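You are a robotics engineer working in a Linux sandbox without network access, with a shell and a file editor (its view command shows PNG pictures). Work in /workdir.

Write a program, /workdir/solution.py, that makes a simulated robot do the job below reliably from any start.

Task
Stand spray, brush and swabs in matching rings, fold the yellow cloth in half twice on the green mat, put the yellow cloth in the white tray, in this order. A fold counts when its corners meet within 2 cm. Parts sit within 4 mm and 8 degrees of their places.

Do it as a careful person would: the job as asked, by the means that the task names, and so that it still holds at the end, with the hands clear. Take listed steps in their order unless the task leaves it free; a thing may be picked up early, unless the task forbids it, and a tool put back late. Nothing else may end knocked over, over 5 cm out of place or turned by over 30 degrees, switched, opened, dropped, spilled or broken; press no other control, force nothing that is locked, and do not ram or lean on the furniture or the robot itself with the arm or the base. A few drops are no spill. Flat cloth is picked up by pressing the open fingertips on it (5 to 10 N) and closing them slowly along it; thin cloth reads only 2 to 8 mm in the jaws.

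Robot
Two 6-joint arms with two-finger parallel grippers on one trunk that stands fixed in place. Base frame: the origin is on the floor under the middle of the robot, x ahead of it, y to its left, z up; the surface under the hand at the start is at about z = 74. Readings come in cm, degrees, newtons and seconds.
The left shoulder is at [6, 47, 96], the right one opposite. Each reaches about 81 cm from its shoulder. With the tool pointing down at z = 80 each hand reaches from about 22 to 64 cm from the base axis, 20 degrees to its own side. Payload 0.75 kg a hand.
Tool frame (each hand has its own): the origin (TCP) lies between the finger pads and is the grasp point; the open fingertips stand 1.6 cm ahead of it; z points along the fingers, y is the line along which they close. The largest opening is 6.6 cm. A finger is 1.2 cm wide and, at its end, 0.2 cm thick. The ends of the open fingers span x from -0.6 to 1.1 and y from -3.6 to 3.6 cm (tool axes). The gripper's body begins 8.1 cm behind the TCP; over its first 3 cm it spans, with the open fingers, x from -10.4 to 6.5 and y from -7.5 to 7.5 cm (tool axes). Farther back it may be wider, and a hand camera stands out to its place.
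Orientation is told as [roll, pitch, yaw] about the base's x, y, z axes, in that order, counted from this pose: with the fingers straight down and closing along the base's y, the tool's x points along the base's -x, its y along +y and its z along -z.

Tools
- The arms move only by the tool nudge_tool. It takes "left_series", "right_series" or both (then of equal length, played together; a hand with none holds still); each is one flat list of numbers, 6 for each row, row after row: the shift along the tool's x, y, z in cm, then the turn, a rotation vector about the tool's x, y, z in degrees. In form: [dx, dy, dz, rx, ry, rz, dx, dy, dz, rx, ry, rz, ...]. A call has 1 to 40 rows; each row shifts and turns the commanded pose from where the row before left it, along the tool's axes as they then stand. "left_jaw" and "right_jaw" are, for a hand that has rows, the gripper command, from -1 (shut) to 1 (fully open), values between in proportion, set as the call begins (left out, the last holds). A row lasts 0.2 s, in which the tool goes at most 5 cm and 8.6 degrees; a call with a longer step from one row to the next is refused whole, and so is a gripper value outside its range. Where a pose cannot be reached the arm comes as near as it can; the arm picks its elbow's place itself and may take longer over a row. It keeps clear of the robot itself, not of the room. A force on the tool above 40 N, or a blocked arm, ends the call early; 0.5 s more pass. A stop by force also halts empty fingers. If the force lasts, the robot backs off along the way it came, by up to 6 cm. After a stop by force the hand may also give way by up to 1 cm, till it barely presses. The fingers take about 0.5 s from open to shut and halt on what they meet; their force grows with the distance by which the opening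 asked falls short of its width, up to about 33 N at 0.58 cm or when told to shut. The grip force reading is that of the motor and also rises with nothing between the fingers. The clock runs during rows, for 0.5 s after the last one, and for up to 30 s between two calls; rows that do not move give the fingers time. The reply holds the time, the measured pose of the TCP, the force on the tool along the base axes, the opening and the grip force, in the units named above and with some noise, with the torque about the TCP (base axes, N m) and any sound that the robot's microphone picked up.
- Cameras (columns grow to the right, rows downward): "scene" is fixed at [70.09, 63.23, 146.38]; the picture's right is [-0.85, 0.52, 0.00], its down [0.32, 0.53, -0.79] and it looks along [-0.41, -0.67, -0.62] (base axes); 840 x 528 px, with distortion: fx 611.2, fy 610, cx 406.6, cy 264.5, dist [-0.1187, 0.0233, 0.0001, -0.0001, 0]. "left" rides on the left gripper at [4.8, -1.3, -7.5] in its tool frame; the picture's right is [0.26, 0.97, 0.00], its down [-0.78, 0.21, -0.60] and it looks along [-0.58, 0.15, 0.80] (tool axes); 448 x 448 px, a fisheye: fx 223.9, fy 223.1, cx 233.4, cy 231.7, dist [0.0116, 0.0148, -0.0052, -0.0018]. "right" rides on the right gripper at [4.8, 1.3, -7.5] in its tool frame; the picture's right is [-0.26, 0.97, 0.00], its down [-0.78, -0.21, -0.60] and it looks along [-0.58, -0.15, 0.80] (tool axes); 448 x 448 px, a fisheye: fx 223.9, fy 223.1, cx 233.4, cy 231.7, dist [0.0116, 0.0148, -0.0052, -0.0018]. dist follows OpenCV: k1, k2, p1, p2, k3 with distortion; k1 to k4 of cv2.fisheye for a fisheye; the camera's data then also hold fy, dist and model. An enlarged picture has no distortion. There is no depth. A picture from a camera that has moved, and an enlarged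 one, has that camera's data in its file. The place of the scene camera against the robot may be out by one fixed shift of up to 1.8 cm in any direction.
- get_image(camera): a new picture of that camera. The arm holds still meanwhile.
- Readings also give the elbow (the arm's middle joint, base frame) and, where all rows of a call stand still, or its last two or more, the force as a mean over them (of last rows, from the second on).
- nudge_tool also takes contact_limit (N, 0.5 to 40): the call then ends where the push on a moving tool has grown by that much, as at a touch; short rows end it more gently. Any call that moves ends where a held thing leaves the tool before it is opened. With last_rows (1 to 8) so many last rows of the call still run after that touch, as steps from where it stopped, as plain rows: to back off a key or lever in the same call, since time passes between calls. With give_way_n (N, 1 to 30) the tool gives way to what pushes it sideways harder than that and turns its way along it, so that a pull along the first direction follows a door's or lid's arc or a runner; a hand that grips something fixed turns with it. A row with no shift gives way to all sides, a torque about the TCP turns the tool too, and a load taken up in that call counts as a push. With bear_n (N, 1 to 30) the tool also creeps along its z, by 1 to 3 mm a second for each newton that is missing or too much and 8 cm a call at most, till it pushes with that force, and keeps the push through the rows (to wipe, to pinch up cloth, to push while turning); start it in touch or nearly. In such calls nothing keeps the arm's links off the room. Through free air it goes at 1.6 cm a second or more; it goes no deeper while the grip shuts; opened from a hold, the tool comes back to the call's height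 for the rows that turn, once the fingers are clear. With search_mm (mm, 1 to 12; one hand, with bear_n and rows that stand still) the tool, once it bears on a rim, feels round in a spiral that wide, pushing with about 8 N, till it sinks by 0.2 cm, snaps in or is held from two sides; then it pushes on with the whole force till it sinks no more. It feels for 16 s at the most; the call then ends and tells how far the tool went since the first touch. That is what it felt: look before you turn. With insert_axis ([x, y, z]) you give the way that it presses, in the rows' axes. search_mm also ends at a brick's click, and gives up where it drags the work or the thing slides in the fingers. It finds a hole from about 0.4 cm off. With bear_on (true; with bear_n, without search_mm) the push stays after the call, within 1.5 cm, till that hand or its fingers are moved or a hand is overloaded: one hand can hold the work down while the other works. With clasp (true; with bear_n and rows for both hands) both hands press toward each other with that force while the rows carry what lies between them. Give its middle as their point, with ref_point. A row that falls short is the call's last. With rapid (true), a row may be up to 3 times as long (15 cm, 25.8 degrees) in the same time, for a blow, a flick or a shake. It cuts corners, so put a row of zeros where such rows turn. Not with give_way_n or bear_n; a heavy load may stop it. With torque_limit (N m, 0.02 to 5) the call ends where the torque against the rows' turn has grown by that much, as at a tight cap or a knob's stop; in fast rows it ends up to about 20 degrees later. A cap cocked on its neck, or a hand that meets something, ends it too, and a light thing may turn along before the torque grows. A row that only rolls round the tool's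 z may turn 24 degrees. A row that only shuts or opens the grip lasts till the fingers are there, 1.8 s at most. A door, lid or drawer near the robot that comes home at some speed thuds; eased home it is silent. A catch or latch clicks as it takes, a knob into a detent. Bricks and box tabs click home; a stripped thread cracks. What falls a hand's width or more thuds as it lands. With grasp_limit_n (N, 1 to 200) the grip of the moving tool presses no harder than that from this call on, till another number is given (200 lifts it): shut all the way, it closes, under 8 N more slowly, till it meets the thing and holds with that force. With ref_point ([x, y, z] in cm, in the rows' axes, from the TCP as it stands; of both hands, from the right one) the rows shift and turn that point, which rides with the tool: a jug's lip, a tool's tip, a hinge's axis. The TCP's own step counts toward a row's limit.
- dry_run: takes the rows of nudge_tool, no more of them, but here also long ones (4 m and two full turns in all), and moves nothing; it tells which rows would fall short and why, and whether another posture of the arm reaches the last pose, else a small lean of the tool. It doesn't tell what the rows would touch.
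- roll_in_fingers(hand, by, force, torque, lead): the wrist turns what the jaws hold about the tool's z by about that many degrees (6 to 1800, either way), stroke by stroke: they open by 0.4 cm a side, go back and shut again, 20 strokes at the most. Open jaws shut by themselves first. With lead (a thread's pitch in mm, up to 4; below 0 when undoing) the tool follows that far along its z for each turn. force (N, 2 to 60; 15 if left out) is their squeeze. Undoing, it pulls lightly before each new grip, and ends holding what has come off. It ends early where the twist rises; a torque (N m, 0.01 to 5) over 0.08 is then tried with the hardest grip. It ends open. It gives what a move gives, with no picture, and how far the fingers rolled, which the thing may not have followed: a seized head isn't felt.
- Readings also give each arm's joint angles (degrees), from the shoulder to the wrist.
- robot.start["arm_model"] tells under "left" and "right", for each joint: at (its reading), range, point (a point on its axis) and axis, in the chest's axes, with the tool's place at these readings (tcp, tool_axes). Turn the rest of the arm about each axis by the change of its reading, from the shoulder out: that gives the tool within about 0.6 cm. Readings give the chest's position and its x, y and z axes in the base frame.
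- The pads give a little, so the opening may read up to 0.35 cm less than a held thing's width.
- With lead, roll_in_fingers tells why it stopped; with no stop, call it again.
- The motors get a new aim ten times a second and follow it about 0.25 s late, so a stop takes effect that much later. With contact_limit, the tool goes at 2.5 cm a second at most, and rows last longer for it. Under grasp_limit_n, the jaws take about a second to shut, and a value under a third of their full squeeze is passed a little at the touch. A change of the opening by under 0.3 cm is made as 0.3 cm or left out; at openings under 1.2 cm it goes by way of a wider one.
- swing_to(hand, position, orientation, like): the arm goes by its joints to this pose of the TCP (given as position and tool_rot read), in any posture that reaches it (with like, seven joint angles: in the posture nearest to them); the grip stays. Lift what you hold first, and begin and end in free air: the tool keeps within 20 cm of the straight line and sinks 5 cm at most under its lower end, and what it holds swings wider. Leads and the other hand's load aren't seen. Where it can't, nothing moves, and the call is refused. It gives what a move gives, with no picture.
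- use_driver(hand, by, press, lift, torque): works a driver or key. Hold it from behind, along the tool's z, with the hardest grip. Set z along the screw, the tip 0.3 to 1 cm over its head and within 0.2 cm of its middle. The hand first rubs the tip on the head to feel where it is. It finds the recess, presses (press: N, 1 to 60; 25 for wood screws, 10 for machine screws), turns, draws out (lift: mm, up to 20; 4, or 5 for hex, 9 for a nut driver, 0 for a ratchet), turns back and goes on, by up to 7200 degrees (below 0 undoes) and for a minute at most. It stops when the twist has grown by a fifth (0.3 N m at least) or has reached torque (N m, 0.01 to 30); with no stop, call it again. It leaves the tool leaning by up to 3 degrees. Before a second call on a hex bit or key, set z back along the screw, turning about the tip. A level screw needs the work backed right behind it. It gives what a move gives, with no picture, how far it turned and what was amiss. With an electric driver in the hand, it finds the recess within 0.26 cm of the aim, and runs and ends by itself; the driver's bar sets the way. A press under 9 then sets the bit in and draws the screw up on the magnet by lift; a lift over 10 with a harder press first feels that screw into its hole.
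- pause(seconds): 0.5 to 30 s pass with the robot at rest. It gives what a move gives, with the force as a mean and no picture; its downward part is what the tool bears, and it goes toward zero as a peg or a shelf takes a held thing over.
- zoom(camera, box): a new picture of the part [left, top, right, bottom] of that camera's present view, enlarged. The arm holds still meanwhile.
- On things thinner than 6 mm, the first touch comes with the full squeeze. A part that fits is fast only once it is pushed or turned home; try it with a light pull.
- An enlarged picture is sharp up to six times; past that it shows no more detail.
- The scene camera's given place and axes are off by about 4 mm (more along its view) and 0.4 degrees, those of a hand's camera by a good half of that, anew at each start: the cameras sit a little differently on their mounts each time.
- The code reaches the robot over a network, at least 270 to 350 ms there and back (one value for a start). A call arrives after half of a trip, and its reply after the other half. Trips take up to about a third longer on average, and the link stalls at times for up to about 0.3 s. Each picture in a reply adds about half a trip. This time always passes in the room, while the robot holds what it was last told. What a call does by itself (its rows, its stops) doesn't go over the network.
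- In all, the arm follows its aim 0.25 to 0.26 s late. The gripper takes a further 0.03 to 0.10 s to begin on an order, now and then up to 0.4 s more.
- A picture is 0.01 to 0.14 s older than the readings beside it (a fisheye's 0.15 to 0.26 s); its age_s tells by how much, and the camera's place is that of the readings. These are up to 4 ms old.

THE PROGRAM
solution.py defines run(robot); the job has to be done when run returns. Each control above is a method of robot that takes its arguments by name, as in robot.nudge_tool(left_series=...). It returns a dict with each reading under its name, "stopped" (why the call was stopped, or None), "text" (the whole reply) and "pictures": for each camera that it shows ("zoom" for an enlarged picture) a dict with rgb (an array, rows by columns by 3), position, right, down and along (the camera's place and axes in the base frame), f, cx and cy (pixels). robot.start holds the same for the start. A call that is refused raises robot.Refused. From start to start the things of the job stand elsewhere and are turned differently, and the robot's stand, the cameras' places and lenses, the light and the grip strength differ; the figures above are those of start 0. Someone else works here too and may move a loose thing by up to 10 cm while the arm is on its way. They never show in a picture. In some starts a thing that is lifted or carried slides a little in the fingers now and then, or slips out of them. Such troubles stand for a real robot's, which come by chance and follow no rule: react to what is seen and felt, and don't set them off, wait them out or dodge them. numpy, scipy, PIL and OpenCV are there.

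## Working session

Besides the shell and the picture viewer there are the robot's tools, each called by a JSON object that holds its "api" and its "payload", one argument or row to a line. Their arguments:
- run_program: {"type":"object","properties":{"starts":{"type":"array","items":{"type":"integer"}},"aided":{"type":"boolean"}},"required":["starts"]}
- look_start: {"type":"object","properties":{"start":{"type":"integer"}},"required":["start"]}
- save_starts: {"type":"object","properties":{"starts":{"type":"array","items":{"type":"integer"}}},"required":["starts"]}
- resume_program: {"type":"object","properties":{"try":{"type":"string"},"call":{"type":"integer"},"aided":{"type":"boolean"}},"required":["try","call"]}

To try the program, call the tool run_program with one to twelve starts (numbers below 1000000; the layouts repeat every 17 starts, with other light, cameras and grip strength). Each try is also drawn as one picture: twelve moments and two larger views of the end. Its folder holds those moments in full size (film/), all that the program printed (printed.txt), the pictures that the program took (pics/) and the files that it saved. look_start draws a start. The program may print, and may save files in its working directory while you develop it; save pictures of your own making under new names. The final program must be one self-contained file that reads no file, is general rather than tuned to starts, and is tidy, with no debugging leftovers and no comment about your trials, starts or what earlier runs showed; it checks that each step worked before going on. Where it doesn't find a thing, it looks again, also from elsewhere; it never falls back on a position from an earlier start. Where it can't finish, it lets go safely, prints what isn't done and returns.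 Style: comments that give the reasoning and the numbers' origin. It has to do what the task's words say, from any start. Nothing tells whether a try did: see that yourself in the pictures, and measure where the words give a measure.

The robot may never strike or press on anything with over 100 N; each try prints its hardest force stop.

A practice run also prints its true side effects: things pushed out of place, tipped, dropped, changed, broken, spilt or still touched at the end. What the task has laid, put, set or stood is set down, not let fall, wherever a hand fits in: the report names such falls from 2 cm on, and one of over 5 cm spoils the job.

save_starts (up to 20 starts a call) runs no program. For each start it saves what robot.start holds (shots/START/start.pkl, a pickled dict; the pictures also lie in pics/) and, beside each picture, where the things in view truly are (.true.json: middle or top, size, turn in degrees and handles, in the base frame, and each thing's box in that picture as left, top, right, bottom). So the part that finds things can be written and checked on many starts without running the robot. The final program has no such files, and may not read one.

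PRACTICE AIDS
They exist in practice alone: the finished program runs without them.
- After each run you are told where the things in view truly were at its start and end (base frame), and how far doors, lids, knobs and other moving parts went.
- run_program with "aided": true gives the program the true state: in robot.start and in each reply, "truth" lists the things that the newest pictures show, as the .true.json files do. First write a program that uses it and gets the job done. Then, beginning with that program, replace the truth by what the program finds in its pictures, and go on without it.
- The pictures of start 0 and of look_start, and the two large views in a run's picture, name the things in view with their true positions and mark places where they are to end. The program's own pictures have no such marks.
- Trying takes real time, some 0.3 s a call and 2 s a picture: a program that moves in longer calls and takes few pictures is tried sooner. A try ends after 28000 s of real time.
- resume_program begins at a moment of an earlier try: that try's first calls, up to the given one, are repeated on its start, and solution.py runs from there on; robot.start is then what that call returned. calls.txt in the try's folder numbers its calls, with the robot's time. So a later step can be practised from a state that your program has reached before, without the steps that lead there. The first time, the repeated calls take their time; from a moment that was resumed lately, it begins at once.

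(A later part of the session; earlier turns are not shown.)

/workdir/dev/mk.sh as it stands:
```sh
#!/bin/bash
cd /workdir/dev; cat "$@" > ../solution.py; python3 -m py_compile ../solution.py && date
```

```bash
cd /workdir; ls; ls src dev old; wc -l src/*.py; cat src/mk.sh; cat src/a_base.py src/dbg.py
```

```text
__pycache__
dev
pics
runs
shots
solution.py
src
start0
summ.py
dev:
c.sh
cam.py
e1.py
e2.py
e3.py
e4.py
e5.py
e6.py
e7.py
f.sh
fit.py
g.sh
kv.py
lib0.py
lib1.py
mk.sh
mont.py
ortho.py
rs.py
t1.py
t10.py
t11.py
t12.py
t13.py
t2.py
t3.py
t4.py
t5.py
t6.py
t7.py
t8.py
t9.py
v.sh

src:
a_base.py
b_rig.py
c_mat.py
d_solids.py
dbg.py
e_bench.py
f_items.py
g_cloth.py
mk.sh
old
x_all.py
z_items.py
  168 src/a_base.py
  233 src/b_rig.py
  110 src/c_mat.py
  268 src/d_solids.py
   60 src/dbg.py
  126 src/e_bench.py
  233 src/f_items.py
  234 src/g_cloth.py
  191 src/x_all.py
   12 src/z_items.py
 1635 total
#!/bin/bash
cd /workdir/src; cat a_base.py dbg.py "$@" > ../solution.py; python3 -m py_compile ../solution.py && date
import copy

import cv2
import numpy as np
from scipy.spatial import cKDTree
from scipy.spatial.transform import Rotation

# Lengths are in cm and angles in degrees throughout. A pose is a pair (point, 3 x 3 axes).
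UP = np.array([0.0, 0.0, 1.0])
FINGERS_DOWN = np.diag([-1.0, 1.0, -1.0])   # the tool's axes at roll = pitch = yaw = 0
TABLE = 74.0                                # the world's heights are counted from the table top
MAT_TOP, MAT_SIZE = TABLE + 0.2, 41.6       # measured on the mat


class Trouble(Exception):
    """A step could not be finished; the message says which."""


# ---------------------------------------------------------------- geometry

def unit(v):
    return v / (np.linalg.norm(v, axis=-1, keepdims=True) + 1e-12)


def length(v):
    return np.linalg.norm(v, axis=-1)


def turn(vector):
    return Rotation.from_rotvec(vector, degrees=True).as_matrix()


def turn_vector(matrix):
    return Rotation.from_matrix(matrix).as_rotvec(degrees=True)


def turn_between(a, b):
    """The shortest turn that takes direction a to direction b."""
    return turn(unit(np.cross(a, b)) * np.degrees(np.arccos(np.clip(unit(a) @ unit(b), -1, 1))))


def across(axis, toward):
    """The direction square to an axis that lies nearest to another direction."""
    return unit(toward - (toward @ axis) * axis)


def heading(angle):
    return np.array([np.cos(np.radians(angle)), np.sin(np.radians(angle)), 0.0])


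def bearing(v):
    return np.degrees(np.arctan2(v[1], v[0]))


def wrap(angle):
    return (angle + 180) % 360 - 180


def at_height(point, z):
    return np.array([point[0], point[1], z], float)


def tool_axes(yaw, lean=0.0, toward=None):
    """Fingers down, turned by yaw, their tips then leant toward a bearing (the yaw if none is given)."""
    toward = yaw if toward is None else toward
    return turn(heading(toward - 90) * lean) @ turn(UP * yaw) @ FINGERS_DOWN


def blend(a, b, share):
    """The pose that lies a share of the way from pose a to pose b."""
    return a[0] + share * (b[0] - a[0]), turn(share * turn_vector(b[1] @ a[1].T)) @ a[1]


# ---------------------------------------------------------------- cameras

class View:
    """A picture with its camera model. `blocked` marks pixels that show the camera's own hand."""

    def __init__(self, picture):
        self.rgb = picture["rgb"]
        self.eye = np.array(picture["position"], float)
        axes = np.array([picture["right"], picture["down"], picture["along"]], float).T
        self.axes = Rotation.from_matrix(axes).as_matrix()
        self.f = np.array([picture["f"], picture.get("fy", picture["f"])], float)
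        self.centre = np.array([picture["cx"], picture["cy"]], float)
        self.fisheye = picture.get("model") == "fisheye"
        self.dist = np.array(picture.get("dist", [0.0] * 5), float)
        self.size = np.array(self.rgb.shape[1::-1])
        self.blocked = np.zeros(self.rgb.shape[:2], np.uint8)
        self.smooth = cv2.GaussianBlur(self.rgb.astype(np.float32), (0, 0), 0.7)

    def moved(self, shift, rotation, about):
        view = copy.copy(self)
        view.eye = about + rotation @ (self.eye - about) + shift
        view.axes = rotation @ self.axes
        return view

    def _stretch(self, r):
        """The lens model's radial factor (OpenCV's; the tangential terms are under 0.1 px)."""
        k, r2 = self.dist, r * r
        if self.fisheye:
            return 1 + r2 * (k[0] + r2 * (k[1] + r2 * (k[2] + r2 * k[3])))
        return 1 + r2 * (k[0] + r2 * k[1])

    def project(self, points):
        local = (np.asarray(points) - self.eye) @ self.axes
        side = length(local[..., :2]) + 1e-9
        angle = np.arctan2(side, local[..., 2])
        # Angles far outside the field of view are capped, where the lens polynomial would fold back.
        r = np.minimum(angle, 1.6) if self.fisheye else np.tan(np.minimum(angle, 1.0))
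        return local[..., :2] * (r * self._stretch(r) / side)[..., None] * self.f + self.centre

    def rays(self, pixels):
        xy = (np.asarray(pixels, float) - self.centre) / self.f
        r = seen = length(xy) + 1e-9
        for _ in range(8):
            r = seen / self._stretch(r)
        angle = r if self.fisheye else np.arctan(r)
        local = np.concatenate([xy * (np.sin(angle) / seen)[..., None], np.cos(angle)[..., None]], -1)
        return local @ self.axes.T

    def on_level(self, pixels, z):
        rays = self.rays(pixels)
        return self.eye + rays * ((z - self.eye[2]) / np.minimum(rays[..., 2], -1e-3))[..., None]

    def sample(self, image, pixels):
        """Bilinear samples of an image, of this picture's size, at pixels of any shape."""
        flat = np.asarray(pixels, np.float32).reshape(-1, 2)
        # remap wants a map of under 32767 pixels a side, so the list is folded into rows.
        rows = np.resize(flat, (len(flat) // 256 + 1, 256, 2)) if len(flat) else np.zeros((1, 256, 2), np.float32)
        values = cv2.remap(np.asarray(image, np.float32), rows[..., 0], rows[..., 1], cv2.INTER_LINEAR)
        return values.reshape(rows.shape[0] * 256, -1)[:len(flat)].reshape(pixels.shape[:-1] + image.shape[2:])

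    def shows(self, points):
        pixels = self.project(points)
        inside = ((pixels > 3) & (pixels < self.size - 4)).all(-1)
        column, row = np.moveaxis(np.clip(pixels, 0, self.size - 1).astype(int), -1, 0)
        return inside & (self.blocked[row, column] == 0)

    def block(self, points, margin=0):
        """Mark the convex hull of some points as hidden, on a copy of the mask."""
        hull = cv2.convexHull(np.clip(self.project(points), -3000, 3000).astype(np.int32))
        self.blocked = cv2.fillConvexPoly(self.blocked.copy(), hull, 1)
        if margin:
            cv2.polylines(self.blocked, [hull], True, 1, 2 * int(margin))

    def colours(self, points):
        """The colours seen at some points, with the grain smoothed."""
        return self.sample(self.smooth, self.project(points))


def hsv(rgb):
    values = np.asarray(rgb, np.float32).reshape(-1, 1, 3) / 255
    return np.moveaxis((cv2.cvtColor(values, cv2.COLOR_RGB2HSV) if len(values) else values).reshape(rgb.shape), -1, 0)


def is_green(rgb):
    """The mat has hue 137 to 162 and saturation 0.3 to 0.45; the table's saturation is under 0.18."""
    hue, saturation, value = hsv(rgb)
    return (hue > 115) & (hue < 180) & (saturation > 0.22) & (value > 0.22)


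def is_yellow(rgb):
    """The cloth has hue 42 to 61 and saturation 0.45 to 0.76; wood lies under hue 38."""
    hue, saturation, value = hsv(rgb)
    return (hue > 38) & (hue < 75) & (saturation > 0.3) & (value > 0.4)


import os as _os, re as _re, pickle as _pickle
from PIL import Image as _Image
np.set_printoptions(precision=2, suppress=True, linewidth=200)
_m = _re.findall(r'start(\d+)', _os.getcwd())
START = int(_m[0]) if _m else -1
VAR = START // 17
class _Log:
    def __init__(s): s.f = open('out.txt', 'w') if _m else None; s.calls = []; s.n = 0; s.pics = []; s.truth = {}; s.clock = 0; s.ims = []
    def wrap(s, robot):
        log = s
        class W:
            def __getattr__(w, k):
                a = getattr(robot, k)
                if k in ('start', 'Refused'): return a
                def f(**kw):
                    r = a(**kw); log.n += 1; log.clock = r.get('clock', log.clock); log.see(r); return r
                return f
        s.see(robot.start); return W()
    def see(s, r):
        for t in r.get('truth') or []: s.truth[t['name'] + ('_top' if 'top' in t else '')] = t
    def call(s, rig, aims, reply, options):
        s.calls.append(dict(n=s.n, opt=dict(options), stopped=reply['stopped'], clock=reply['clock'], **{h.name: dict(aim=h.aim, read=h.read, joints=reply[h.name + '_joint angles'], slack=h.slack, moved=h in aims, gap=h.opening, F=reply[h.name + '_wrist_force']) for h in rig.hands}))
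        extra = [l for l in reply['text'].split('\n') if l and not _re.match('(clock|left_|right_|chest|left joints|right joints|truth)', l)]
        if extra or reply['stopped']: P('   text:', reply['stopped'], extra)
    def picture(s, rig, hand, view):
        s.pics.append(dict(n=s.n, cam=hand.name if hand else 'scene', off=(hand.shift, hand.rotation, hand.read[0]) if hand else rig.scene_error, pose=hand.pose if hand else None, gap=hand.opening if hand else None))
    drawing = False
    def edges(s, view, points, seen, good, first):
        if first: s.e = []
        s.e.append((view, points, seen, good))
    def draw(s, H):
        s.cov = np.linalg.inv(H)
        if not s.drawing: return
        last = s.e[-len(s.e) // 7:]
        for view in {id(e[0]): e[0] for e in last}.values():
            U = np.concatenate([view.project(e[1]) for e in last if e[0] is view]); S = np.concatenate([e[2] for e in last if e[0] is view]); G = np.concatenate([e[3] for e in last if e[0] is view])
            if not S.any(): continue
            a = np.maximum(U[S].min(0) - 15, 0).astype(int); b = np.minimum(U[S].max(0) + 15, view.size).astype(int); z = 300 / max(b - a)
            m = cv2.resize(view.rgb[a[1]:b[1], a[0]:b[0]], None, fx=z, fy=z, interpolation=cv2.INTER_CUBIC)
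            for u, sn, g in zip(U, S, G): cv2.circle(m, tuple(((u - a + .5) * z).astype(int).tolist()), 1, (0, 255, 0) if g else (255, 0, 255) if sn else (255, 255, 0), -1)
            s.k = getattr(s, 'k', 0) + 1; cv2.putText(m, str(s.n), (2, 12), 0, .45, (255, 255, 0)); s.image(m, '%03d' % s.k)
    def keep(s, tag, *views, **extra):
        if _m: _pickle.dump(dict(views=[{k: v for k, v in w.__dict__.items() if k != 'smooth'} for w in views], truth=s.truth.get('yellow cloth'), **extra), open(f'keep_{s.n:03d}_{tag}.pkl', 'wb'))
    def save(s):
        _pickle.dump(dict(calls=s.calls, pics=s.pics), open('log.pkl', 'wb'))
    def image(s, m, tag=''):
        if _m: _Image.fromarray(m).save(f'dbg_{s.n:03d}_{tag}.png')
        else: s.ims.append(m)
LOG = _Log()
def P(*a): print(f'#{LOG.n} t={LOG.clock:.0f}', *a, file=LOG.f, flush=True)
def SHOW(tag, *hands):
    for h in hands:
        p, R = h.pose; P(tag, h.name[0], p, Rotation.from_matrix(R @ FINGERS_DOWN).as_euler('xyz', degrees=True).round(1), 'gap', h.opening, 'lag', h.aim[0] - h.read[0], 'F', LOG.calls[-1][h.name]['F'])
def TRUE(name):
    t = LOG.truth.get(name); return None if t is None else (t.get('own_corners') or (t.get('centre'), t.get('tilt')))

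def SHOWMISS(poses):
    P('  miss', *[x for h, p in poses.items() for x in (h.name[0], p[0] - h.pose[0], turn_vector(p[1] @ h.pose[1].T).round(1))])
NAMES = dict(spray='screen spray', brush='dust brush', swabs='swab tube')
ls: cannot access 'old': No such file or directory
```

```bash
cd /workdir; cat src/b_rig.py
```

```text
# ---------------------------------------------------------------- the robot

FULL_OPENING = 6.6
TIP = 1.6            # the fingertips stand this far ahead of the TCP
# Friction lets each joint rest anywhere within so many degrees of its aim (measured with small steps).
DEAD_BAND = np.array([0.14, 1.05, 0.42, 0.12, 0.23, 0.12])
SAG = 0.033          # degrees that the shoulder hangs lower for each further cm of reach (measured)


def finger_corners(opening, side):
    """Corners of one finger in the tool frame: a wedge that widens from its tip to 5.2 by 2.7 cm."""
    levels = ((TIP, 0.6, 0.0, 0.3), (-3.5, 2.7, 0.0, 2.7), (-8.1, 2.3, 0.0, 2.7))
    return np.array([[x, side * (opening / 2 + y), z]
                     for z, half, *faces in levels for x in (-half, half) for y in faces])


class Hand:
    """One hand: its readings, its arm's geometry, and how far it truly lies from where it is read.

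    The true pose differs from the read one by a shift and a turn about the TCP that change only slowly
    with the posture, so they are kept from one look of the hand's camera to the next.
    """

    def __init__(self, name, start):
        self.name = name
        self.side = 1 if name == "left" else -1
        model = start["arm_model"][name]
        chain = np.array([model["point"][k] for k in (1, 3, 5)] + [model["tcp"]], float)
        self.shoulder = start["chest position"] + chain[0] @ start["chest axes"]
        self.upper_arm, self.forearm, self.wrist_to_tcp = length(np.diff(chain, axis=0))
        self.shift, self.rotation = np.zeros(3), np.eye(3)
        self.slack = np.zeros(6)   # where each joint's aim lies in its dead band
        self.note(start)
        self.anchor()

    def note(self, reply):
        angles = Rotation.from_euler("xyz", reply[self.name + "_tool_rot"], degrees=True)
        self.read = np.array(reply[self.name + "_position"], float), angles.as_matrix() @ FINGERS_DOWN
        self.opening = reply[self.name + "_finger_gap"]

    @property
    def pose(self):
        return self.read[0] + self.shift, self.rotation @ self.read[1]

    def as_read(self, pose):
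        return pose[0] - self.shift, self.rotation.T @ pose[1]

    def correct(self, shift, rotation):
        self.shift, self.rotation = self.shift + shift, rotation @ self.rotation

    def elbow_and_wrist(self, read):
        wrist = read[0] - self.wrist_to_tcp * read[1][:, 2]
        span = wrist - self.shoulder
        along = (length(span) + (self.upper_arm ** 2 - self.forearm ** 2) / length(span)) / 2
        rise = np.sqrt(max(self.upper_arm ** 2 - along ** 2, 4.0))
        return self.shoulder + along * unit(span) + rise * across(unit(span), UP), wrist

    def stretch(self, pose):
        """How far the wrist lies beyond the arm's full length."""
        return length(self.elbow_and_wrist(self.as_read(pose))[1] - self.shoulder) - self.upper_arm - self.forearm

    def shoulder_is_free(self, pose):
        """The shoulder's range ends with the upper arm 8.8 degrees above level."""
        return unit(self.elbow_and_wrist(self.as_read(pose))[0] - self.shoulder)[2] > np.sin(np.radians(10))

    def roll(self, pose):
        """How far the last joint is turned from its middle."""
        read = self.as_read(pose)
        elbow, wrist = self.elbow_and_wrist(read)
        _, closing, fingers = read[1].T
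        upright = wrap(bearing(wrist - self.shoulder) - bearing(closing) + 90)
        hinge = np.cross(wrist - elbow, fingers)
        return upright + wrap(np.degrees(np.arctan2(np.cross(hinge, closing) @ fingers, hinge @ closing)) - upright)

    def within_reach(self, pose, pivot=np.zeros(3)):
        """A pose, leant about a point of the tool away from the shoulder as far as reach asks for."""
        point, hinge = pose[0] + pose[1] @ pivot, heading(bearing(pose[0] - self.shoulder) - 90)
        for lean in range(50):
            axes = turn(hinge * lean) @ pose[1]
            leant = point - axes @ pivot, axes
            if self.stretch(leant) < -2.0 and self.shoulder_is_free(leant):
                break
        return leant

    def reaches(self, pose):
        """Whether the arm takes a pose with something to spare at each of its limits."""
        read = self.as_read(pose)
        elbow, wrist = self.elbow_and_wrist(read)
        return (self.stretch(pose) < -1.2 and self.shoulder_is_free(pose)
                and unit(wrist - elbow) @ read[1][:, 2] < np.cos(np.radians(20))   # a straight wrist spins the forearm
                and abs(self.roll(pose)) < 169)                                    # the last joint ends at 175

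    def jacobian(self, read):
        """How the tool shifts and turns for one degree of each of the six joints."""
        elbow, wrist = self.elbow_and_wrist(read)
        hinge, forearm, tool = unit(np.cross(UP, wrist - self.shoulder)), unit(wrist - elbow), read[1][:, 2]
        axes = np.array([UP, hinge, hinge, forearm, unit(np.cross(forearm, tool)), tool])
        pivots = np.array([self.shoulder, self.shoulder, elbow, wrist, wrist, wrist])
        return np.c_[np.radians(np.cross(axes, read[0] - pivots)), axes].T

    def joint_steps(self, start, end):
        """The joints' steps between two near poses (damped, for a stretched arm)."""
        jacobian = self.jacobian(end)
        step = np.r_[end[0] - start[0], turn_vector(end[1] @ start[1].T)]
        return np.linalg.solve(jacobian.T @ jacobian + 1e-4 * np.eye(6), jacobian.T @ step)

    def aim_for(self, read):
        """The command under which the arm, with its present slack, rests at a pose."""
        lag = self.slack.copy()
        lag[1] -= SAG * (length((read[0] - self.shoulder)[:2]) - 30)
        step = self.jacobian(read) @ lag
        return read[0] + step[:3], turn(step[3:]) @ read[1]

    def lead(self, start, end):
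        """The command for a short step: each joint that has to move is aimed across its dead band first."""
        # The factor lets a step of a tenth of the band ask for all of it, yet ignores the readings' noise.
        self.slack = np.clip(self.slack + 20 * self.joint_steps(start, end), -DEAD_BAND, DEAD_BAND)
        return self.aim_for(end)

    def anchor(self):
        """Count further steps from where the hand has got to."""
        self.goal, self.aim = self.read, self.aim_for(self.read)


def steps_between(starts, ends, step, angle):
    """Several hands' moves, cut into as many equal steps as the longest needs."""
    count = max(max(length(b[0] - a[0]) / step, length(turn_vector(b[1] @ a[1].T)) / angle, 1)
                for a, b in zip(starts, ends))
    count = int(np.ceil(count))
    return [[blend(a, b, (k + 1) / count) for a, b in zip(starts, ends)] for k in range(count)]


class Rig:
    """The robot's controls, in true poses."""

    def __init__(self, robot):
        self.robot = robot
        self.left, self.right = self.hands = Hand("left", robot.start), Hand("right", robot.start)
        self.scene_error = np.zeros(3), np.eye(3)

    def play(self, hands, stages, jaws=None, hold=0, **options):
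        """Lead the commanded poses through stages (one pose a hand). Returns why it was stopped, or None."""
        rows = []
        for stage in stages:
            for aims in steps_between([hand.aim for hand in hands], stage, 4.9, 8.4):   # the limits of a row
                rows.append([np.r_[(aim[0] - hand.aim[0]) @ hand.aim[1], turn_vector(hand.aim[1].T @ aim[1])]
                             for hand, aim in zip(hands, aims)])
                for hand, aim in zip(hands, aims):
                    hand.aim = aim
        rows = np.array(rows + [np.zeros((len(hands), 6))] * hold).round(4)
        for hand, opening in (jaws or {}).items():
            options[hand.name + "_jaw"] = float(np.clip(2 * opening / FULL_OPENING - 1, -1, 1))
        for first in range(0, len(rows), 40):
            series = {hand.name + "_series": rows[first:first + 40, k].ravel().tolist() for k, hand in enumerate(hands)}
            reply = self.robot.nudge_tool(**series, **options)
            for hand in self.hands:
                hand.note(reply)
            LOG.call(self, hands, reply, options)  # dbg
            if reply["stopped"]:
                for hand in hands:
                    # A stop makes the measured pose the commanded one.
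                    hand.goal, hand.aim, hand.slack = hand.read, hand.read, np.zeros(6)
                break
        return reply["stopped"]

    def move(self, paths, step=3.0, pressing=False, **options):
        """Take hands through lists of true poses, `step` cm to a row of 0.2 s.

        With `pressing`, what a hand falls short is kept as a push, and the next move goes on from the goal.
        """
        hands = list(paths)
        last, stages = [hand.goal for hand in hands], []
        for poses in zip(*paths.values()):
            for reads in steps_between(last, [hand.as_read(pose) for hand, pose in zip(hands, poses)], step, 6.5):
                stages.append([hand.lead(a, b) for hand, a, b in zip(hands, last, reads)])
                last = reads
        for hand, goal in zip(hands, last):
            hand.goal = goal
        stopped = self.play(hands, stages, **options)
        if not (pressing or stopped):
            for hand in hands:
                hand.anchor()
        return stopped

    def stay(self, hands, rows, **options):
        return self.play(hands, [[hand.aim for hand in hands]], hold=rows - 1, **options)

    def push(self, shifts, rows, **options):
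        """Shift the commands of hands that touch something, so that they keep their push."""
        self.play(list(shifts), [[(hand.aim[0] + shift * (k + 1) / rows, hand.aim[1]) for hand, shift in shifts.items()]
                                 for k in range(rows)], **options)

    def ease(self, hands):
        """Take a push back without moving."""
        for hand in hands:
            hand.goal = hand.read
        self.move({hand: [hand.pose] for hand in hands}, hold=1)

    def look(self, hand=None, box=None):
        """A picture from a hand's camera or the scene camera, whole or enlarged, in its true place."""
        camera = hand.name if hand else "scene"
        if box is None:
            view = View(self.robot.get_image(camera=camera)["pictures"][camera])
        else:
            view = View(self.robot.zoom(camera=camera, box=box)["pictures"]["zoom"])
        LOG.picture(self, hand, view)  # dbg
        if hand is None:
            return view.moved(*self.scene_error, view.eye)
        view = view.moved(hand.shift, hand.rotation, hand.read[0])
        point, axes = hand.pose
        for side in (1, -1):
            corners = finger_corners(hand.opening, side)
            # Points along all chords, since a fisheye bends the finger's edges.
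            chords = corners[:, None, None] + np.linspace(0, 1, 5)[:, None] * (corners - corners[:, None])[:, :, None]
            chords = chords.reshape(-1, 3)
            view.block(point + chords[chords[:, 2] > -6] @ axes.T, margin=0.02 * view.f[0])
        if view.fisheye:
            pixels = np.dstack(np.meshgrid(*map(np.arange, view.size)))
            # The lens shows 61 degrees to each side, and the gripper's body fills what looks backward.
            rays = view.rays(pixels)
            view.blocked |= (rays @ view.axes[:, 2] < np.cos(np.radians(61))) | (rays @ axes[:, 2] < 0.1)
        return view

    def enlarge(self, hand, whole, points, margin):
        """An enlarged picture of some points, with a margin in cm; `whole` is the camera's present view."""
        pixels = whole.project(points)
        middle = (pixels.min(0) + pixels.max(0)) / 2
        half = np.ptp(pixels, axis=0) / 2 + margin * whole.f / length(np.mean(points, 0) - whole.eye)
        half = whole.size * np.clip((half / whole.size).max(), 1 / 12, 1 / 3)   # sharp up to six times
        middle = np.clip(middle, half, whole.size - half)
        return self.look(hand, [int(x) for x in np.r_[middle - half, middle + half]])
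```

```bash
cd /workdir; cat src/c_mat.py src/e_bench.py
```

```text
# ---------------------------------------------------------------- the mat as a landmark

def border(view, matches, weights):
    """The border of one colour's area to a fraction of a pixel: pixels, outward normals, colours within and beyond.

    The weights on red, green and blue make a measure that is high on that colour and low on its neighbours.
    """
    area = matches(cv2.GaussianBlur(view.rgb, (0, 0), 1.0)).astype(np.uint8)
    area = cv2.morphologyEx(area, cv2.MORPH_OPEN, np.ones((3, 3), np.uint8))
    contours = [c[:, 0] for c in cv2.findContours(area, cv2.RETR_LIST, cv2.CHAIN_APPROX_NONE)[0] if len(c) > 30]
    pixels = np.concatenate(contours + [np.zeros((1, 2))])[::2]
    soft = cv2.GaussianBlur(area.astype(np.float32), (0, 0), 2)
    normals = -unit(view.sample(np.dstack([cv2.Sobel(soft, -1, 1, 0), cv2.Sobel(soft, -1, 0, 1)]), pixels))
    steps = np.linspace(-2.5, 3.5, 13)
    profile = view.sample(view.smooth, pixels[:, None] + steps[:, None] * normals[:, None])
    # The edge lies where the measure has fallen half way: the area under its normalised profile.
    chroma = profile @ weights
    high, low = chroma[:, :2].mean(1), chroma[:, -2:].mean(1)
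    share = np.clip((chroma - low[:, None]) / np.maximum(high - low, 1)[:, None], 0, 1)
    offset = steps[0] + (share[:, 1:] + share[:, :-1]).sum(1) * (steps[1] - steps[0]) / 2
    keep = (high - low > 0.55 * high) & ((pixels > 5) & (pixels < view.size - 6)).all(1)
    return ((pixels + offset[:, None] * normals)[keep], normals[keep],
            profile[keep, :2].mean(1), profile[keep, -2:].mean(1))


def mat_border(view):
    """Where the green meets the grey table. A darker neighbour is a finger or an arm in front of the mat."""
    pixels, normals, within, beyond = border(view, is_green, np.array([-1.0, 1.0, 0.0]))
    keep = (beyond.max(1) > 0.7 * within.max(1)) & (hsv(beyond)[1] < 0.25)
    return pixels[keep], normals[keep]


def on_level(view, pixels, normals, z):
    """Border pixels and their normals, laid on a level."""
    points = view.on_level(pixels, z)
    return points, unit(np.cross(UP, view.on_level(pixels + normals[:, ::-1] * [-1, 1], z) - points))


class Mat:
    def __init__(self, middle, yaw):
        self.middle, self.yaw = at_height(middle, MAT_TOP), yaw

    def outline(self):
        steps = np.arange(-MAT_SIZE / 2, MAT_SIZE / 2, 0.1)[:, None]
        normals = [heading(self.yaw + 90 * k) for k in range(4)]
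        points = [self.middle + n * MAT_SIZE / 2 + steps * np.cross(UP, n) for n in normals]
        return np.concatenate(points), np.repeat(normals, len(steps), 0)

    def holds(self, points, margin=0.0):
        local = (points - self.middle) @ turn(UP * self.yaw)
        return np.abs(local[..., :2]).max(-1) < MAT_SIZE / 2 + margin


def find_mat(view):
    """The square of the mat's size on which most of the green border lies, or None."""
    points, normals = on_level(view, *mat_border(view), MAT_TOP)
    near = length(points[:, :2]) < 110   # no farther than the arms could work
    points, normals = points[near], normals[near]
    best, most = None, 60
    for yaw in np.arange(-45, 45, 0.5):
        middle, support = np.zeros(3), []
        for axis in (heading(yaw), heading(yaw + 90)):
            facing = normals @ axis
            votes = (points @ axis - np.sign(facing) * MAT_SIZE / 2)[np.abs(facing) > 0.95]
            if len(votes) < 15:
                break
            # Opposite edges may disagree by 1 cm, as the camera's given height is off by up to 2 cm.
            apart = np.abs(votes[:, None] - votes)
            agree = votes[apart[np.argmax((apart < 1.5).sum(1))] < 1.5]
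            middle += axis * agree.mean()
            support.append(np.exp(-(apart / 0.3) ** 2).sum() ** 0.5)
        if len(support) == 2 and sum(support) > most:
            best, most = Mat(middle, yaw), sum(support)
    return best


def register(view, mat, about, spread):
    """The shift and turn (about a point) that lay the mat's border in a view on its known outline.

    spread: how far the camera may be off, in cm and degrees. Also returns the number of points that fit.
    """
    pixels, normals = mat_border(view)
    rays, outward = view.rays(pixels), view.rays(pixels + normals)
    rays, outward = rays[rays[:, 2] < -0.15], outward[rays[:, 2] < -0.15]
    if len(rays) < 30:
        return np.zeros(3), np.eye(3), 0
    points, lines = mat.outline()
    tree, prior, error = cKDTree(points), np.diag(np.repeat(spread, 3) ** -2.0), np.zeros(6)
    # Each round trusts only points within so many pixels of their line: wide first, then narrow.
    for scale in (25, 15, 10, 6, 4, 2.5, 1.5, 1, 1, 1):
        rotation = turn(error[3:])
        arm = rotation @ (view.eye - about)
        eye, ray, beside = about + arm + error[:3], rays @ rotation.T, outward @ rotation.T
        slant = np.maximum(-ray[:, 2], 0.03)
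        apart, nearest = tree.query(eye + ray * ((eye[2] - MAT_TOP) / slant)[:, None])
        sight, normal = points[nearest] - eye, lines[nearest]
        # The miss is the ray's angle to the plane through the eye and the outline's tangent.
        plane = unit(np.cross(np.cross(UP, normal), sight))
        plane *= np.sign((plane * normal).sum(1))[:, None]
        distance = length(sight)[:, None]
        miss = (plane * ray).sum(1) * view.f[0]
        slopes = view.f[0] * np.c_[plane / distance, np.radians(np.cross(ray, plane) + np.cross(arm, plane) / distance)]
        same_side = (unit(beside - ray) * plane).sum(1) > 0.7
        close = apart < 3 * scale * distance[:, 0] / view.f[0] / slant + 0.1
        weights = same_side * close / (1 + (miss / scale) ** 2) ** 2
        weighted = slopes.T * weights / (2 * scale) ** 2
        error -= np.linalg.solve(weighted @ slopes + prior, weighted @ miss + prior @ error)
    return error[:3], turn(error[3:]), int((weights > 0.25).sum())


# ---------------------------------------------------------------- what is known of the bench

TRAVEL = TABLE + 16.5   # at this height of the TCP the whole hand clears the standing spray
GOOD_FIT = 0.55         # a right fit has 0.7 and more of its outline on edges, a wrong one under 0.5


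class Bench:
    """Where the mat, the tray and the loose items were last seen, and the ways to look for them."""

    def __init__(self, robot):
        self.rig = Rig(robot)
        self.left, self.right = self.rig.hands
        self.mat = self.tray = None
        self.places = {}     # (foot, axis) of each item that isn't in its ring
        self.filled = []     # the items that are

    def locate(self, hand, spread=(0.4, 1.5)):
        """Correct a hand's pose by what its camera sees of the mat; returns the corrected view."""
        view = self.rig.look(hand)
        about = hand.pose[0]
        shift, rotation, count = register(view, self.mat, about, spread)
        P('locate', hand.name, shift, turn_vector(rotation), count)  # dbg
        if count < 60:
            return view
        hand.correct(shift, rotation)
        return view.moved(shift, rotation, about)

    def survey(self):
        """Find the mat, and calibrate all three cameras on it."""
        scene = self.rig.look()
        self.mat = find_mat(scene)
        if self.mat is None:
            # The arms may hide it: with the hands apart, any of the cameras will do.
            self.rig.move({hand: [(np.array([32, 22 * hand.side, TABLE + 30]), tool_axes(0))] for hand in self.rig.hands})
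            scene = self.rig.look()
            self.mat = find_mat(scene) or find_mat(self.rig.look(self.left)) or find_mat(self.rig.look(self.right))
        if self.mat is None:
            raise Trouble("the green mat was not found")
        self.rig.move({hand: [(self.mat.middle + [-10, 13 * hand.side, 18], tool_axes(0))] for hand in self.rig.hands},
                      step=4.5, hold=1)
        for hand in self.rig.hands:
            self.locate(hand, (2.0, 5.0))
        # The arms know the base frame better than the scene camera does, so the mat is placed by them.
        common = at_height((self.left.shift + self.right.shift) / 2, 0)
        self.mat = Mat(self.mat.middle - common, self.mat.yaw)
        for hand in self.rig.hands:
            hand.correct(-common, np.eye(3))
        self.rig.scene_error = register(scene, self.mat, scene.eye, (2.0, 0.5))[:2]
        P('mat', self.mat.middle, self.mat.yaw, self.left.shift, self.right.shift)  # dbg

    def parked(self, hand):
        """A pose beside the mat's near corner, out of the other hand's way."""
        return self.mat.middle + [-15, 28 * hand.side, 22], tool_axes(0)

    def travel(self, poses, **options):
        """Take hands to poses by way of the travelling height."""
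        def path(hand, goal):
            start, end = (hand.within_reach((at_height(pose[0], max(pose[0][2], TRAVEL)), pose[1]))
                          for pose in (hand.pose, goal))
            point, axes = blend(start, end, 0.5)
            # The shorter way round may lead through the end of the last joint; then take the other.
            twists = [wrap(bearing(pose[1][:, 1]) - 90 - bearing(pose[0] - hand.shoulder))
                      for pose in (start, (point, axes), end)]
            if abs(twists[1] - (twists[0] + twists[2]) / 2) > 90:
                axes = axes @ turn(UP * 180)
            return [start, (point, axes), end, goal]

        return self.rig.move({hand: path(hand, goal) for hand, goal in poses.items()}, hold=1, **options)

    def overview(self, spot):
        """Views of a spot from the right hand, above and in front of it, and from the scene camera."""
        hand = self.right
        yaw = bearing(spot - hand.shoulder)
        self.travel({hand: (at_height(spot, TABLE + 19) - heading(yaw) * 9, tool_axes(yaw, 25))},
                    jaws={hand: FULL_OPENING}, step=4.0)
        return [self.locate(hand), self.rig.look()]

    def overviews(self, spot):
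        """One overview after another: first of a spot, then of the places round it."""
        for offset in ((0, 0), (4, 13), (4, -13), (-14, 8), (-14, -14), (0, 0)):
            yield self.overview(spot + np.r_[offset, 0])

    def work_area(self):
        """The table as far as the right hand reaches."""
        grid = table_grid(self.right.shoulder, 80, 0.4)
        return grid[(length(grid - at_height(self.right.shoulder, TABLE)) < 80) & (grid[:, 0] > 20)]

    def see_tray(self, views):
        """Follow the tray in the first view, or else look for it anew in all. Tells whether it was seen."""
        for anew in (False, True):
            guess = find_tray(views, self.work_area(), self.filled) if anew else self.tray
            if guess is not None:
                tray, fit = guess.fitted(views[:1])
                P('tray', anew, tray.foot, round(tray.yaw, 1), round(fit, 2), TRUE('white tray'))  # dbg
                if fit > GOOD_FIT:
                    self.tray = tray
                    return True
        return False

    def beyond_tray(self):
        """The spot from which the rings and the things behind them show in one picture."""
        self.tray = self.tray or find_tray([self.rig.look()], self.work_area(), self.filled)
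        if self.tray is None:
            return self.mat.middle + [8, -MAT_SIZE * 0.8, 0]   # the right arm's own part of the table
        return self.tray.foot + heading(self.tray.yaw) * 8

    def see_items(self, views):
        """Note which items stand in their rings and where the others are; those not seen are forgotten."""
        grid = self.work_area()
        grid = grid[~self.tray.holds(grid, 0.5) & (length(grid - self.tray.foot) < 40)]
        self.places = {}
        for item in ITEMS:
            if item in self.filled:
                continue
            foot, mark = find_standing(views, item, grid)
            if mark > 0.3:
                foot, _, fit = fit_item(views[:1], item, foot, UP, (1, 1, 0.3), 0.1, 0.8)
                P('found', item.name, foot, round(mark, 2), round(fit, 2), TRUE(NAMES[item.name]))  # dbg
                if fit > GOOD_FIT:
                    self.places[item] = foot, UP

    def obstacles(self, but=None):
        return np.concatenate([self.tray.surface()] + [item.surface(*place) for item, place in self.places.items()
                                                       if item is not but])
```

```bash
cd /workdir; cat src/g_cloth.py
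```

```text
# ---------------------------------------------------------------- seeing the cloth

LAYER = 0.2   # the cloth's thickness


def level(vector):
    return at_height(vector, 0)


def cloth_border(view, z):
    """The cloth's outline in a view, laid on a level: points and outward normals."""
    pixels, normals, within, beyond = border(view, is_yellow, np.array([1.0, 0.0, -1.0]))
    points, normals = on_level(view, pixels, normals, z)
    # A dark grey neighbour is a finger or an arm in front of the cloth, not its edge.
    keep = view.shows(points + 0.3 * normals) & (is_green(beyond) | (beyond.max(1) > 0.45 * within.max(1)))
    return points[keep], normals[keep]


def cloth_outline(views, middle, z):
    """The outline of what is yellow in some view and green in none; None if that is no more than a scrap."""
    step, half = 0.2, 36
    grid = table_grid(middle, half, step) + UP * (z - TABLE)
    yellow, green = np.zeros((2, len(grid)), bool)
    for view in views:
        colours, shown = view.colours(grid), view.shows(grid)
        yellow |= is_yellow(colours) & shown
        green |= is_green(colours) & shown
    side = round(len(grid) ** 0.5)
    area = (yellow & ~green).reshape(side, side).astype(np.uint8)
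    # The rim of the wooden top beside the table may pass for yellow, but only in strips under 2 cm wide.
    area &= cv2.dilate(cv2.morphologyEx(area, cv2.MORPH_OPEN, np.ones((11, 11))), np.ones((7, 7)))
    area = cv2.morphologyEx(area, cv2.MORPH_OPEN, np.ones((3, 3)))
    LOG.image(np.dstack([area * 255, yellow.reshape(side, side) * np.uint8(255), green.reshape(side, side) * np.uint8(100)]).transpose(1, 0, 2)[::-1, ::-1].copy(), 'map')  # dbg
    contours = cv2.findContours(area, cv2.RETR_EXTERNAL, cv2.CHAIN_APPROX_NONE)[0]
    contour = max(contours, key=cv2.contourArea, default=None)
    if contour is None or cv2.contourArea(contour) * step ** 2 < 80:
        return None
    return grid.reshape(side, side, 3)[contour[:, 0, 1], contour[:, 0, 0]]


class Sheet:
    """The cloth as it lies, open or folded: a four-sided figure.

    Its corners are counted from the near left one: near left, near right, far right, far left.
    """

    def __init__(self, outline):
        self.outline = outline
        yaw = (cv2.minAreaRect(outline[:, :2].astype(np.float32))[2] + 45) % 90 - 45
        self.away, self.left = heading(yaw), heading(yaw + 90)
        self.normals = [(a * self.away, b * self.left) for a, b in ((-1, 1), (-1, -1), (1, -1), (1, 1))]
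        self.corners = np.array([outline[np.argmax(outline @ (a + b))] for a, b in self.normals])
        self.middle = self.corners.mean(0)
        self.size = np.array([np.ptp(outline @ self.away), np.ptp(outline @ self.left)])

    def rim(self, point, out):
        """Where the outline is crossed, going out from a point."""
        offsets = self.outline - point
        beside = np.abs(offsets @ np.cross(UP, out))
        return point + out * (offsets @ out)[beside < beside.min() + 0.8].max()


def rim_in(view, guess, out, reach):
    """Where the cloth's outline crosses the line through a guess; None if it doesn't show there."""
    points, normals = cloth_border(view, guess[2])
    offsets = (points - guess) @ out
    use = (normals @ out > 0.7) & (np.abs((points - guess) @ np.cross(UP, out)) < 2.0) & (np.abs(offsets) < reach)
    return guess + out * np.median(offsets[use]) if use.sum() > 3 else None


def corner_in(view, guess, normals, reach):
    """Where two edges with about these normals meet near a guess; None if they don't show there."""
    points, outward = cloth_border(view, guess[2])
    corner = guess
    for band in (reach, reach, 0.7, 0.5, 0.5):
        shift = np.zeros(3)
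        for normal, other in (normals, normals[::-1]):
            along, out = (corner - points) @ other, (points - corner) @ normal
            # The edges wave over a hand's length, so only their last 5 cm count.
            use = (outward @ normal > 0.8) & (np.abs(out) < band + 0.2 * along) & (along > 0.4) & (along < 5)
            if use.sum() < 5 or np.ptp(along[use]) < 1.2:
                return None
            shift += normal * np.polyfit(along[use], out[use], 1)[1]
        corner = corner + shift
    return corner


# ---------------------------------------------------------------- touching the cloth

def smooth_step(x):
    x = np.clip(x, 0, 1)
    return x * x * (3 - 2 * x)


def mirrored(vector, normal):
    return vector - 2 * (vector @ normal) * normal


class Touch:
    """A hand's stance on the cloth: one fingertip on `spot`, the other toward `out` from it.

    A positive roll lowers the outer fingertip. Of the two yaws that close along `out`, the nearer to `yaw`
    is taken. Both tips must touch, so the tool may lean only in the plane of its pads: by the first of
    `leans`, away from its shoulder, that the arm can take.
    """

    def __init__(self, hand, spot, out, yaw, roll=0.0, leans=range(0, 41, 2)):
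        self.hand, self.spot, self.out, self.roll = hand, spot, out, roll
        self.yaw = min((bearing(out) + 90, bearing(out) - 90), key=lambda choice: abs(wrap(choice - yaw)))
        outward = 1 if abs(wrap(self.yaw - bearing(spot - hand.shoulder))) < 90 else -1
        for self.lean in outward * np.r_[leans, leans[0]]:
            self.axes = self.rolled(roll)
            self.tip = np.array([np.clip(0.06 * self.lean, -0.6, 0.6), 0, TIP])   # leaning, a tip stands on its corner
            # The soft joints make 8 N from a command about 4 cm under the surface, so that must be in reach too.
            if all(hand.reaches(self.pose(spot + UP * height, self.axes)) for height in (-4.5, 5)):
                break

    def rolled(self, roll):
        return turn(np.cross(UP, self.out) * roll) @ tool_axes(self.yaw, self.lean)

    def pose(self, point, axes):
        return point - axes @ self.tip, axes

    def within_reach(self, point, axes):
        return self.hand.within_reach(self.pose(point, axes), self.tip)

    def middle(self, opening):
        """Where the middle between the tips belongs at an opening: the inner one on its spot, neither in the mat."""
        rise, run = opening * np.sin(np.radians(self.roll)), opening * np.cos(np.radians(self.roll))
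        return at_height(self.spot + self.out * run / 2, max(self.spot[2], MAT_TOP + rise) - rise / 2)

    @property
    def point(self):
        """The middle between the fingertips."""
        return self.hand.pose[0] + self.hand.pose[1] @ self.tip

    @property
    def holds(self):
        """Cloth in the jaws reads 0.17 or more, empty jaws read 0."""
        return self.hand.opening > 0.12


def hands_of(touches):
    return [touch.hand for touch in touches]


def jaws_of(touches, opening):
    return {touch.hand: opening for touch in touches}


def bearing_down(touches, force):
    """The options of a call that presses straight down, however the tools lean."""
    return {"bear_n": force, "insert_axis": unit(sum(-UP @ t.hand.pose[1] for t in touches)).round(3).tolist()}


class Fingers:
    """The small movements of which all work on the cloth is made, for one hand or for both at once."""

    def __init__(self, bench):
        self.bench, self.rig = bench, bench.rig

    def hover(self, touches, opening, height=4.5):
        """Bring hands over their spots, and let their cameras tell where they truly are."""
        self.bench.travel({t.hand: t.pose(t.middle(opening) + UP * height, t.axes) for t in touches},
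                          jaws=jaws_of(touches, opening))
        return [self.bench.locate(t.hand) for t in touches]

    def press(self, touches, opening, force):
        """Set the fingertips down. Where they stop tells the hand's height better than its camera did."""
        self.rig.move({t.hand: [t.pose(t.middle(opening) + UP * height, t.axes) for height in (2.5, -0.2)]
                       for t in touches}, step=0.6, pressing=True)
        self.rig.stay(hands_of(touches), 7, **bearing_down(touches, force))
        for t in touches:
            miss = t.point - t.middle(opening)
            P('  touch', t.hand.name, t.lean, miss, LOG.calls[-1][t.hand.name]['F'])  # dbg
            t.hand.correct(-UP * (miss[2] + 0.07), np.eye(3))   # the cloth gives a little
            t.spot = t.spot + level(miss)

    def gather(self, touches, force):
        """Shut slowly while pressing, so that the cloth rises between the fingers."""
        for _ in range(3):   # the call may end early, when the ridge gives way in the jaws
            if not self.rig.stay(hands_of(touches), 14, jaws=jaws_of(touches, 0), grasp_limit_n=7.9,
                                 **bearing_down(touches, force)):
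                break
        self.rig.stay(hands_of(touches), 3, jaws=jaws_of(touches, 0), grasp_limit_n=200)

    def sweep(self, touches, opening, last, force):
        """Shut or open by small steps while the hands follow, so that the inner fingers stay put."""
        drifts = []  # dbg
        wide = max(opening, last)
        steps = [*np.arange(wide, 1.15, -0.7), 0]   # the gripper takes no finer steps under 1.2
        for step in (steps if last < opening else steps[::-1])[1:]:
            self.rig.push({t.hand: at_height(t.middle(step) - t.point, (t.middle(step) - t.middle(opening))[2])
                           for t in touches}, 2, jaws=jaws_of(touches, step), grasp_limit_n=200,
                          **bearing_down(touches, force))
            opening = step
            drifts.append([round(float((t.point - t.middle(t.hand.opening)) @ t.out), 1) for t in touches])  # dbg
        self.rig.stay(hands_of(touches), 3, jaws=jaws_of(touches, last))
        P('  swept', *zip(*drifts), [t.hand.opening for t in touches])  # dbg

    def drag(self, hand, spot, shift):
        """Slide the top layer with shut fingers; the pads take it along, and the layers under it stay."""
        radial = bearing(spot - hand.shoulder)
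        t = Touch(hand, spot, heading(radial + 90), radial)
        self.hover([t], 0)
        self.press([t], 0, 4)
        goal = t.point + shift
        for _ in range(3):   # friction keeps the hand up to 0.5 cm behind its command
            rest = level(goal - t.point)
            if rest @ unit(shift) < 0.2:
                break
            self.rig.push({hand: rest}, int(length(rest) / 0.5) + 1, **bearing_down([t], 4))
        t.spot = t.point
        self.lift([t], 3)

    def lift(self, touches, height):
        """Pressing has crept the command down by an unknown length, so it is taken back until the tips rise."""
        for _ in range(5):
            for t in touches:
                t.hand.goal = t.hand.read
            self.rig.move({t.hand: [raised(t.hand.pose, max(height, 1.0))] for t in touches}, step=1.0)
            touches = [t for t in touches if t.point[2] < t.spot[2] + height / 3]
            if not touches:
                break

    def follow(self, touches, place, shares, step=1.2):
        """Lead the fingertips along place(touch, share) = (point, axes)."""
        return self.rig.move({t.hand: [t.within_reach(*place(t, share)) for share in shares] for t in touches},
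                             step=step, hold=1)

    def shift(self, touches, offset, step=1.0, **options):
        self.rig.move({t.hand: [t.within_reach(t.point + offset, t.hand.pose[1])] for t in touches}, step=step, **options)
```

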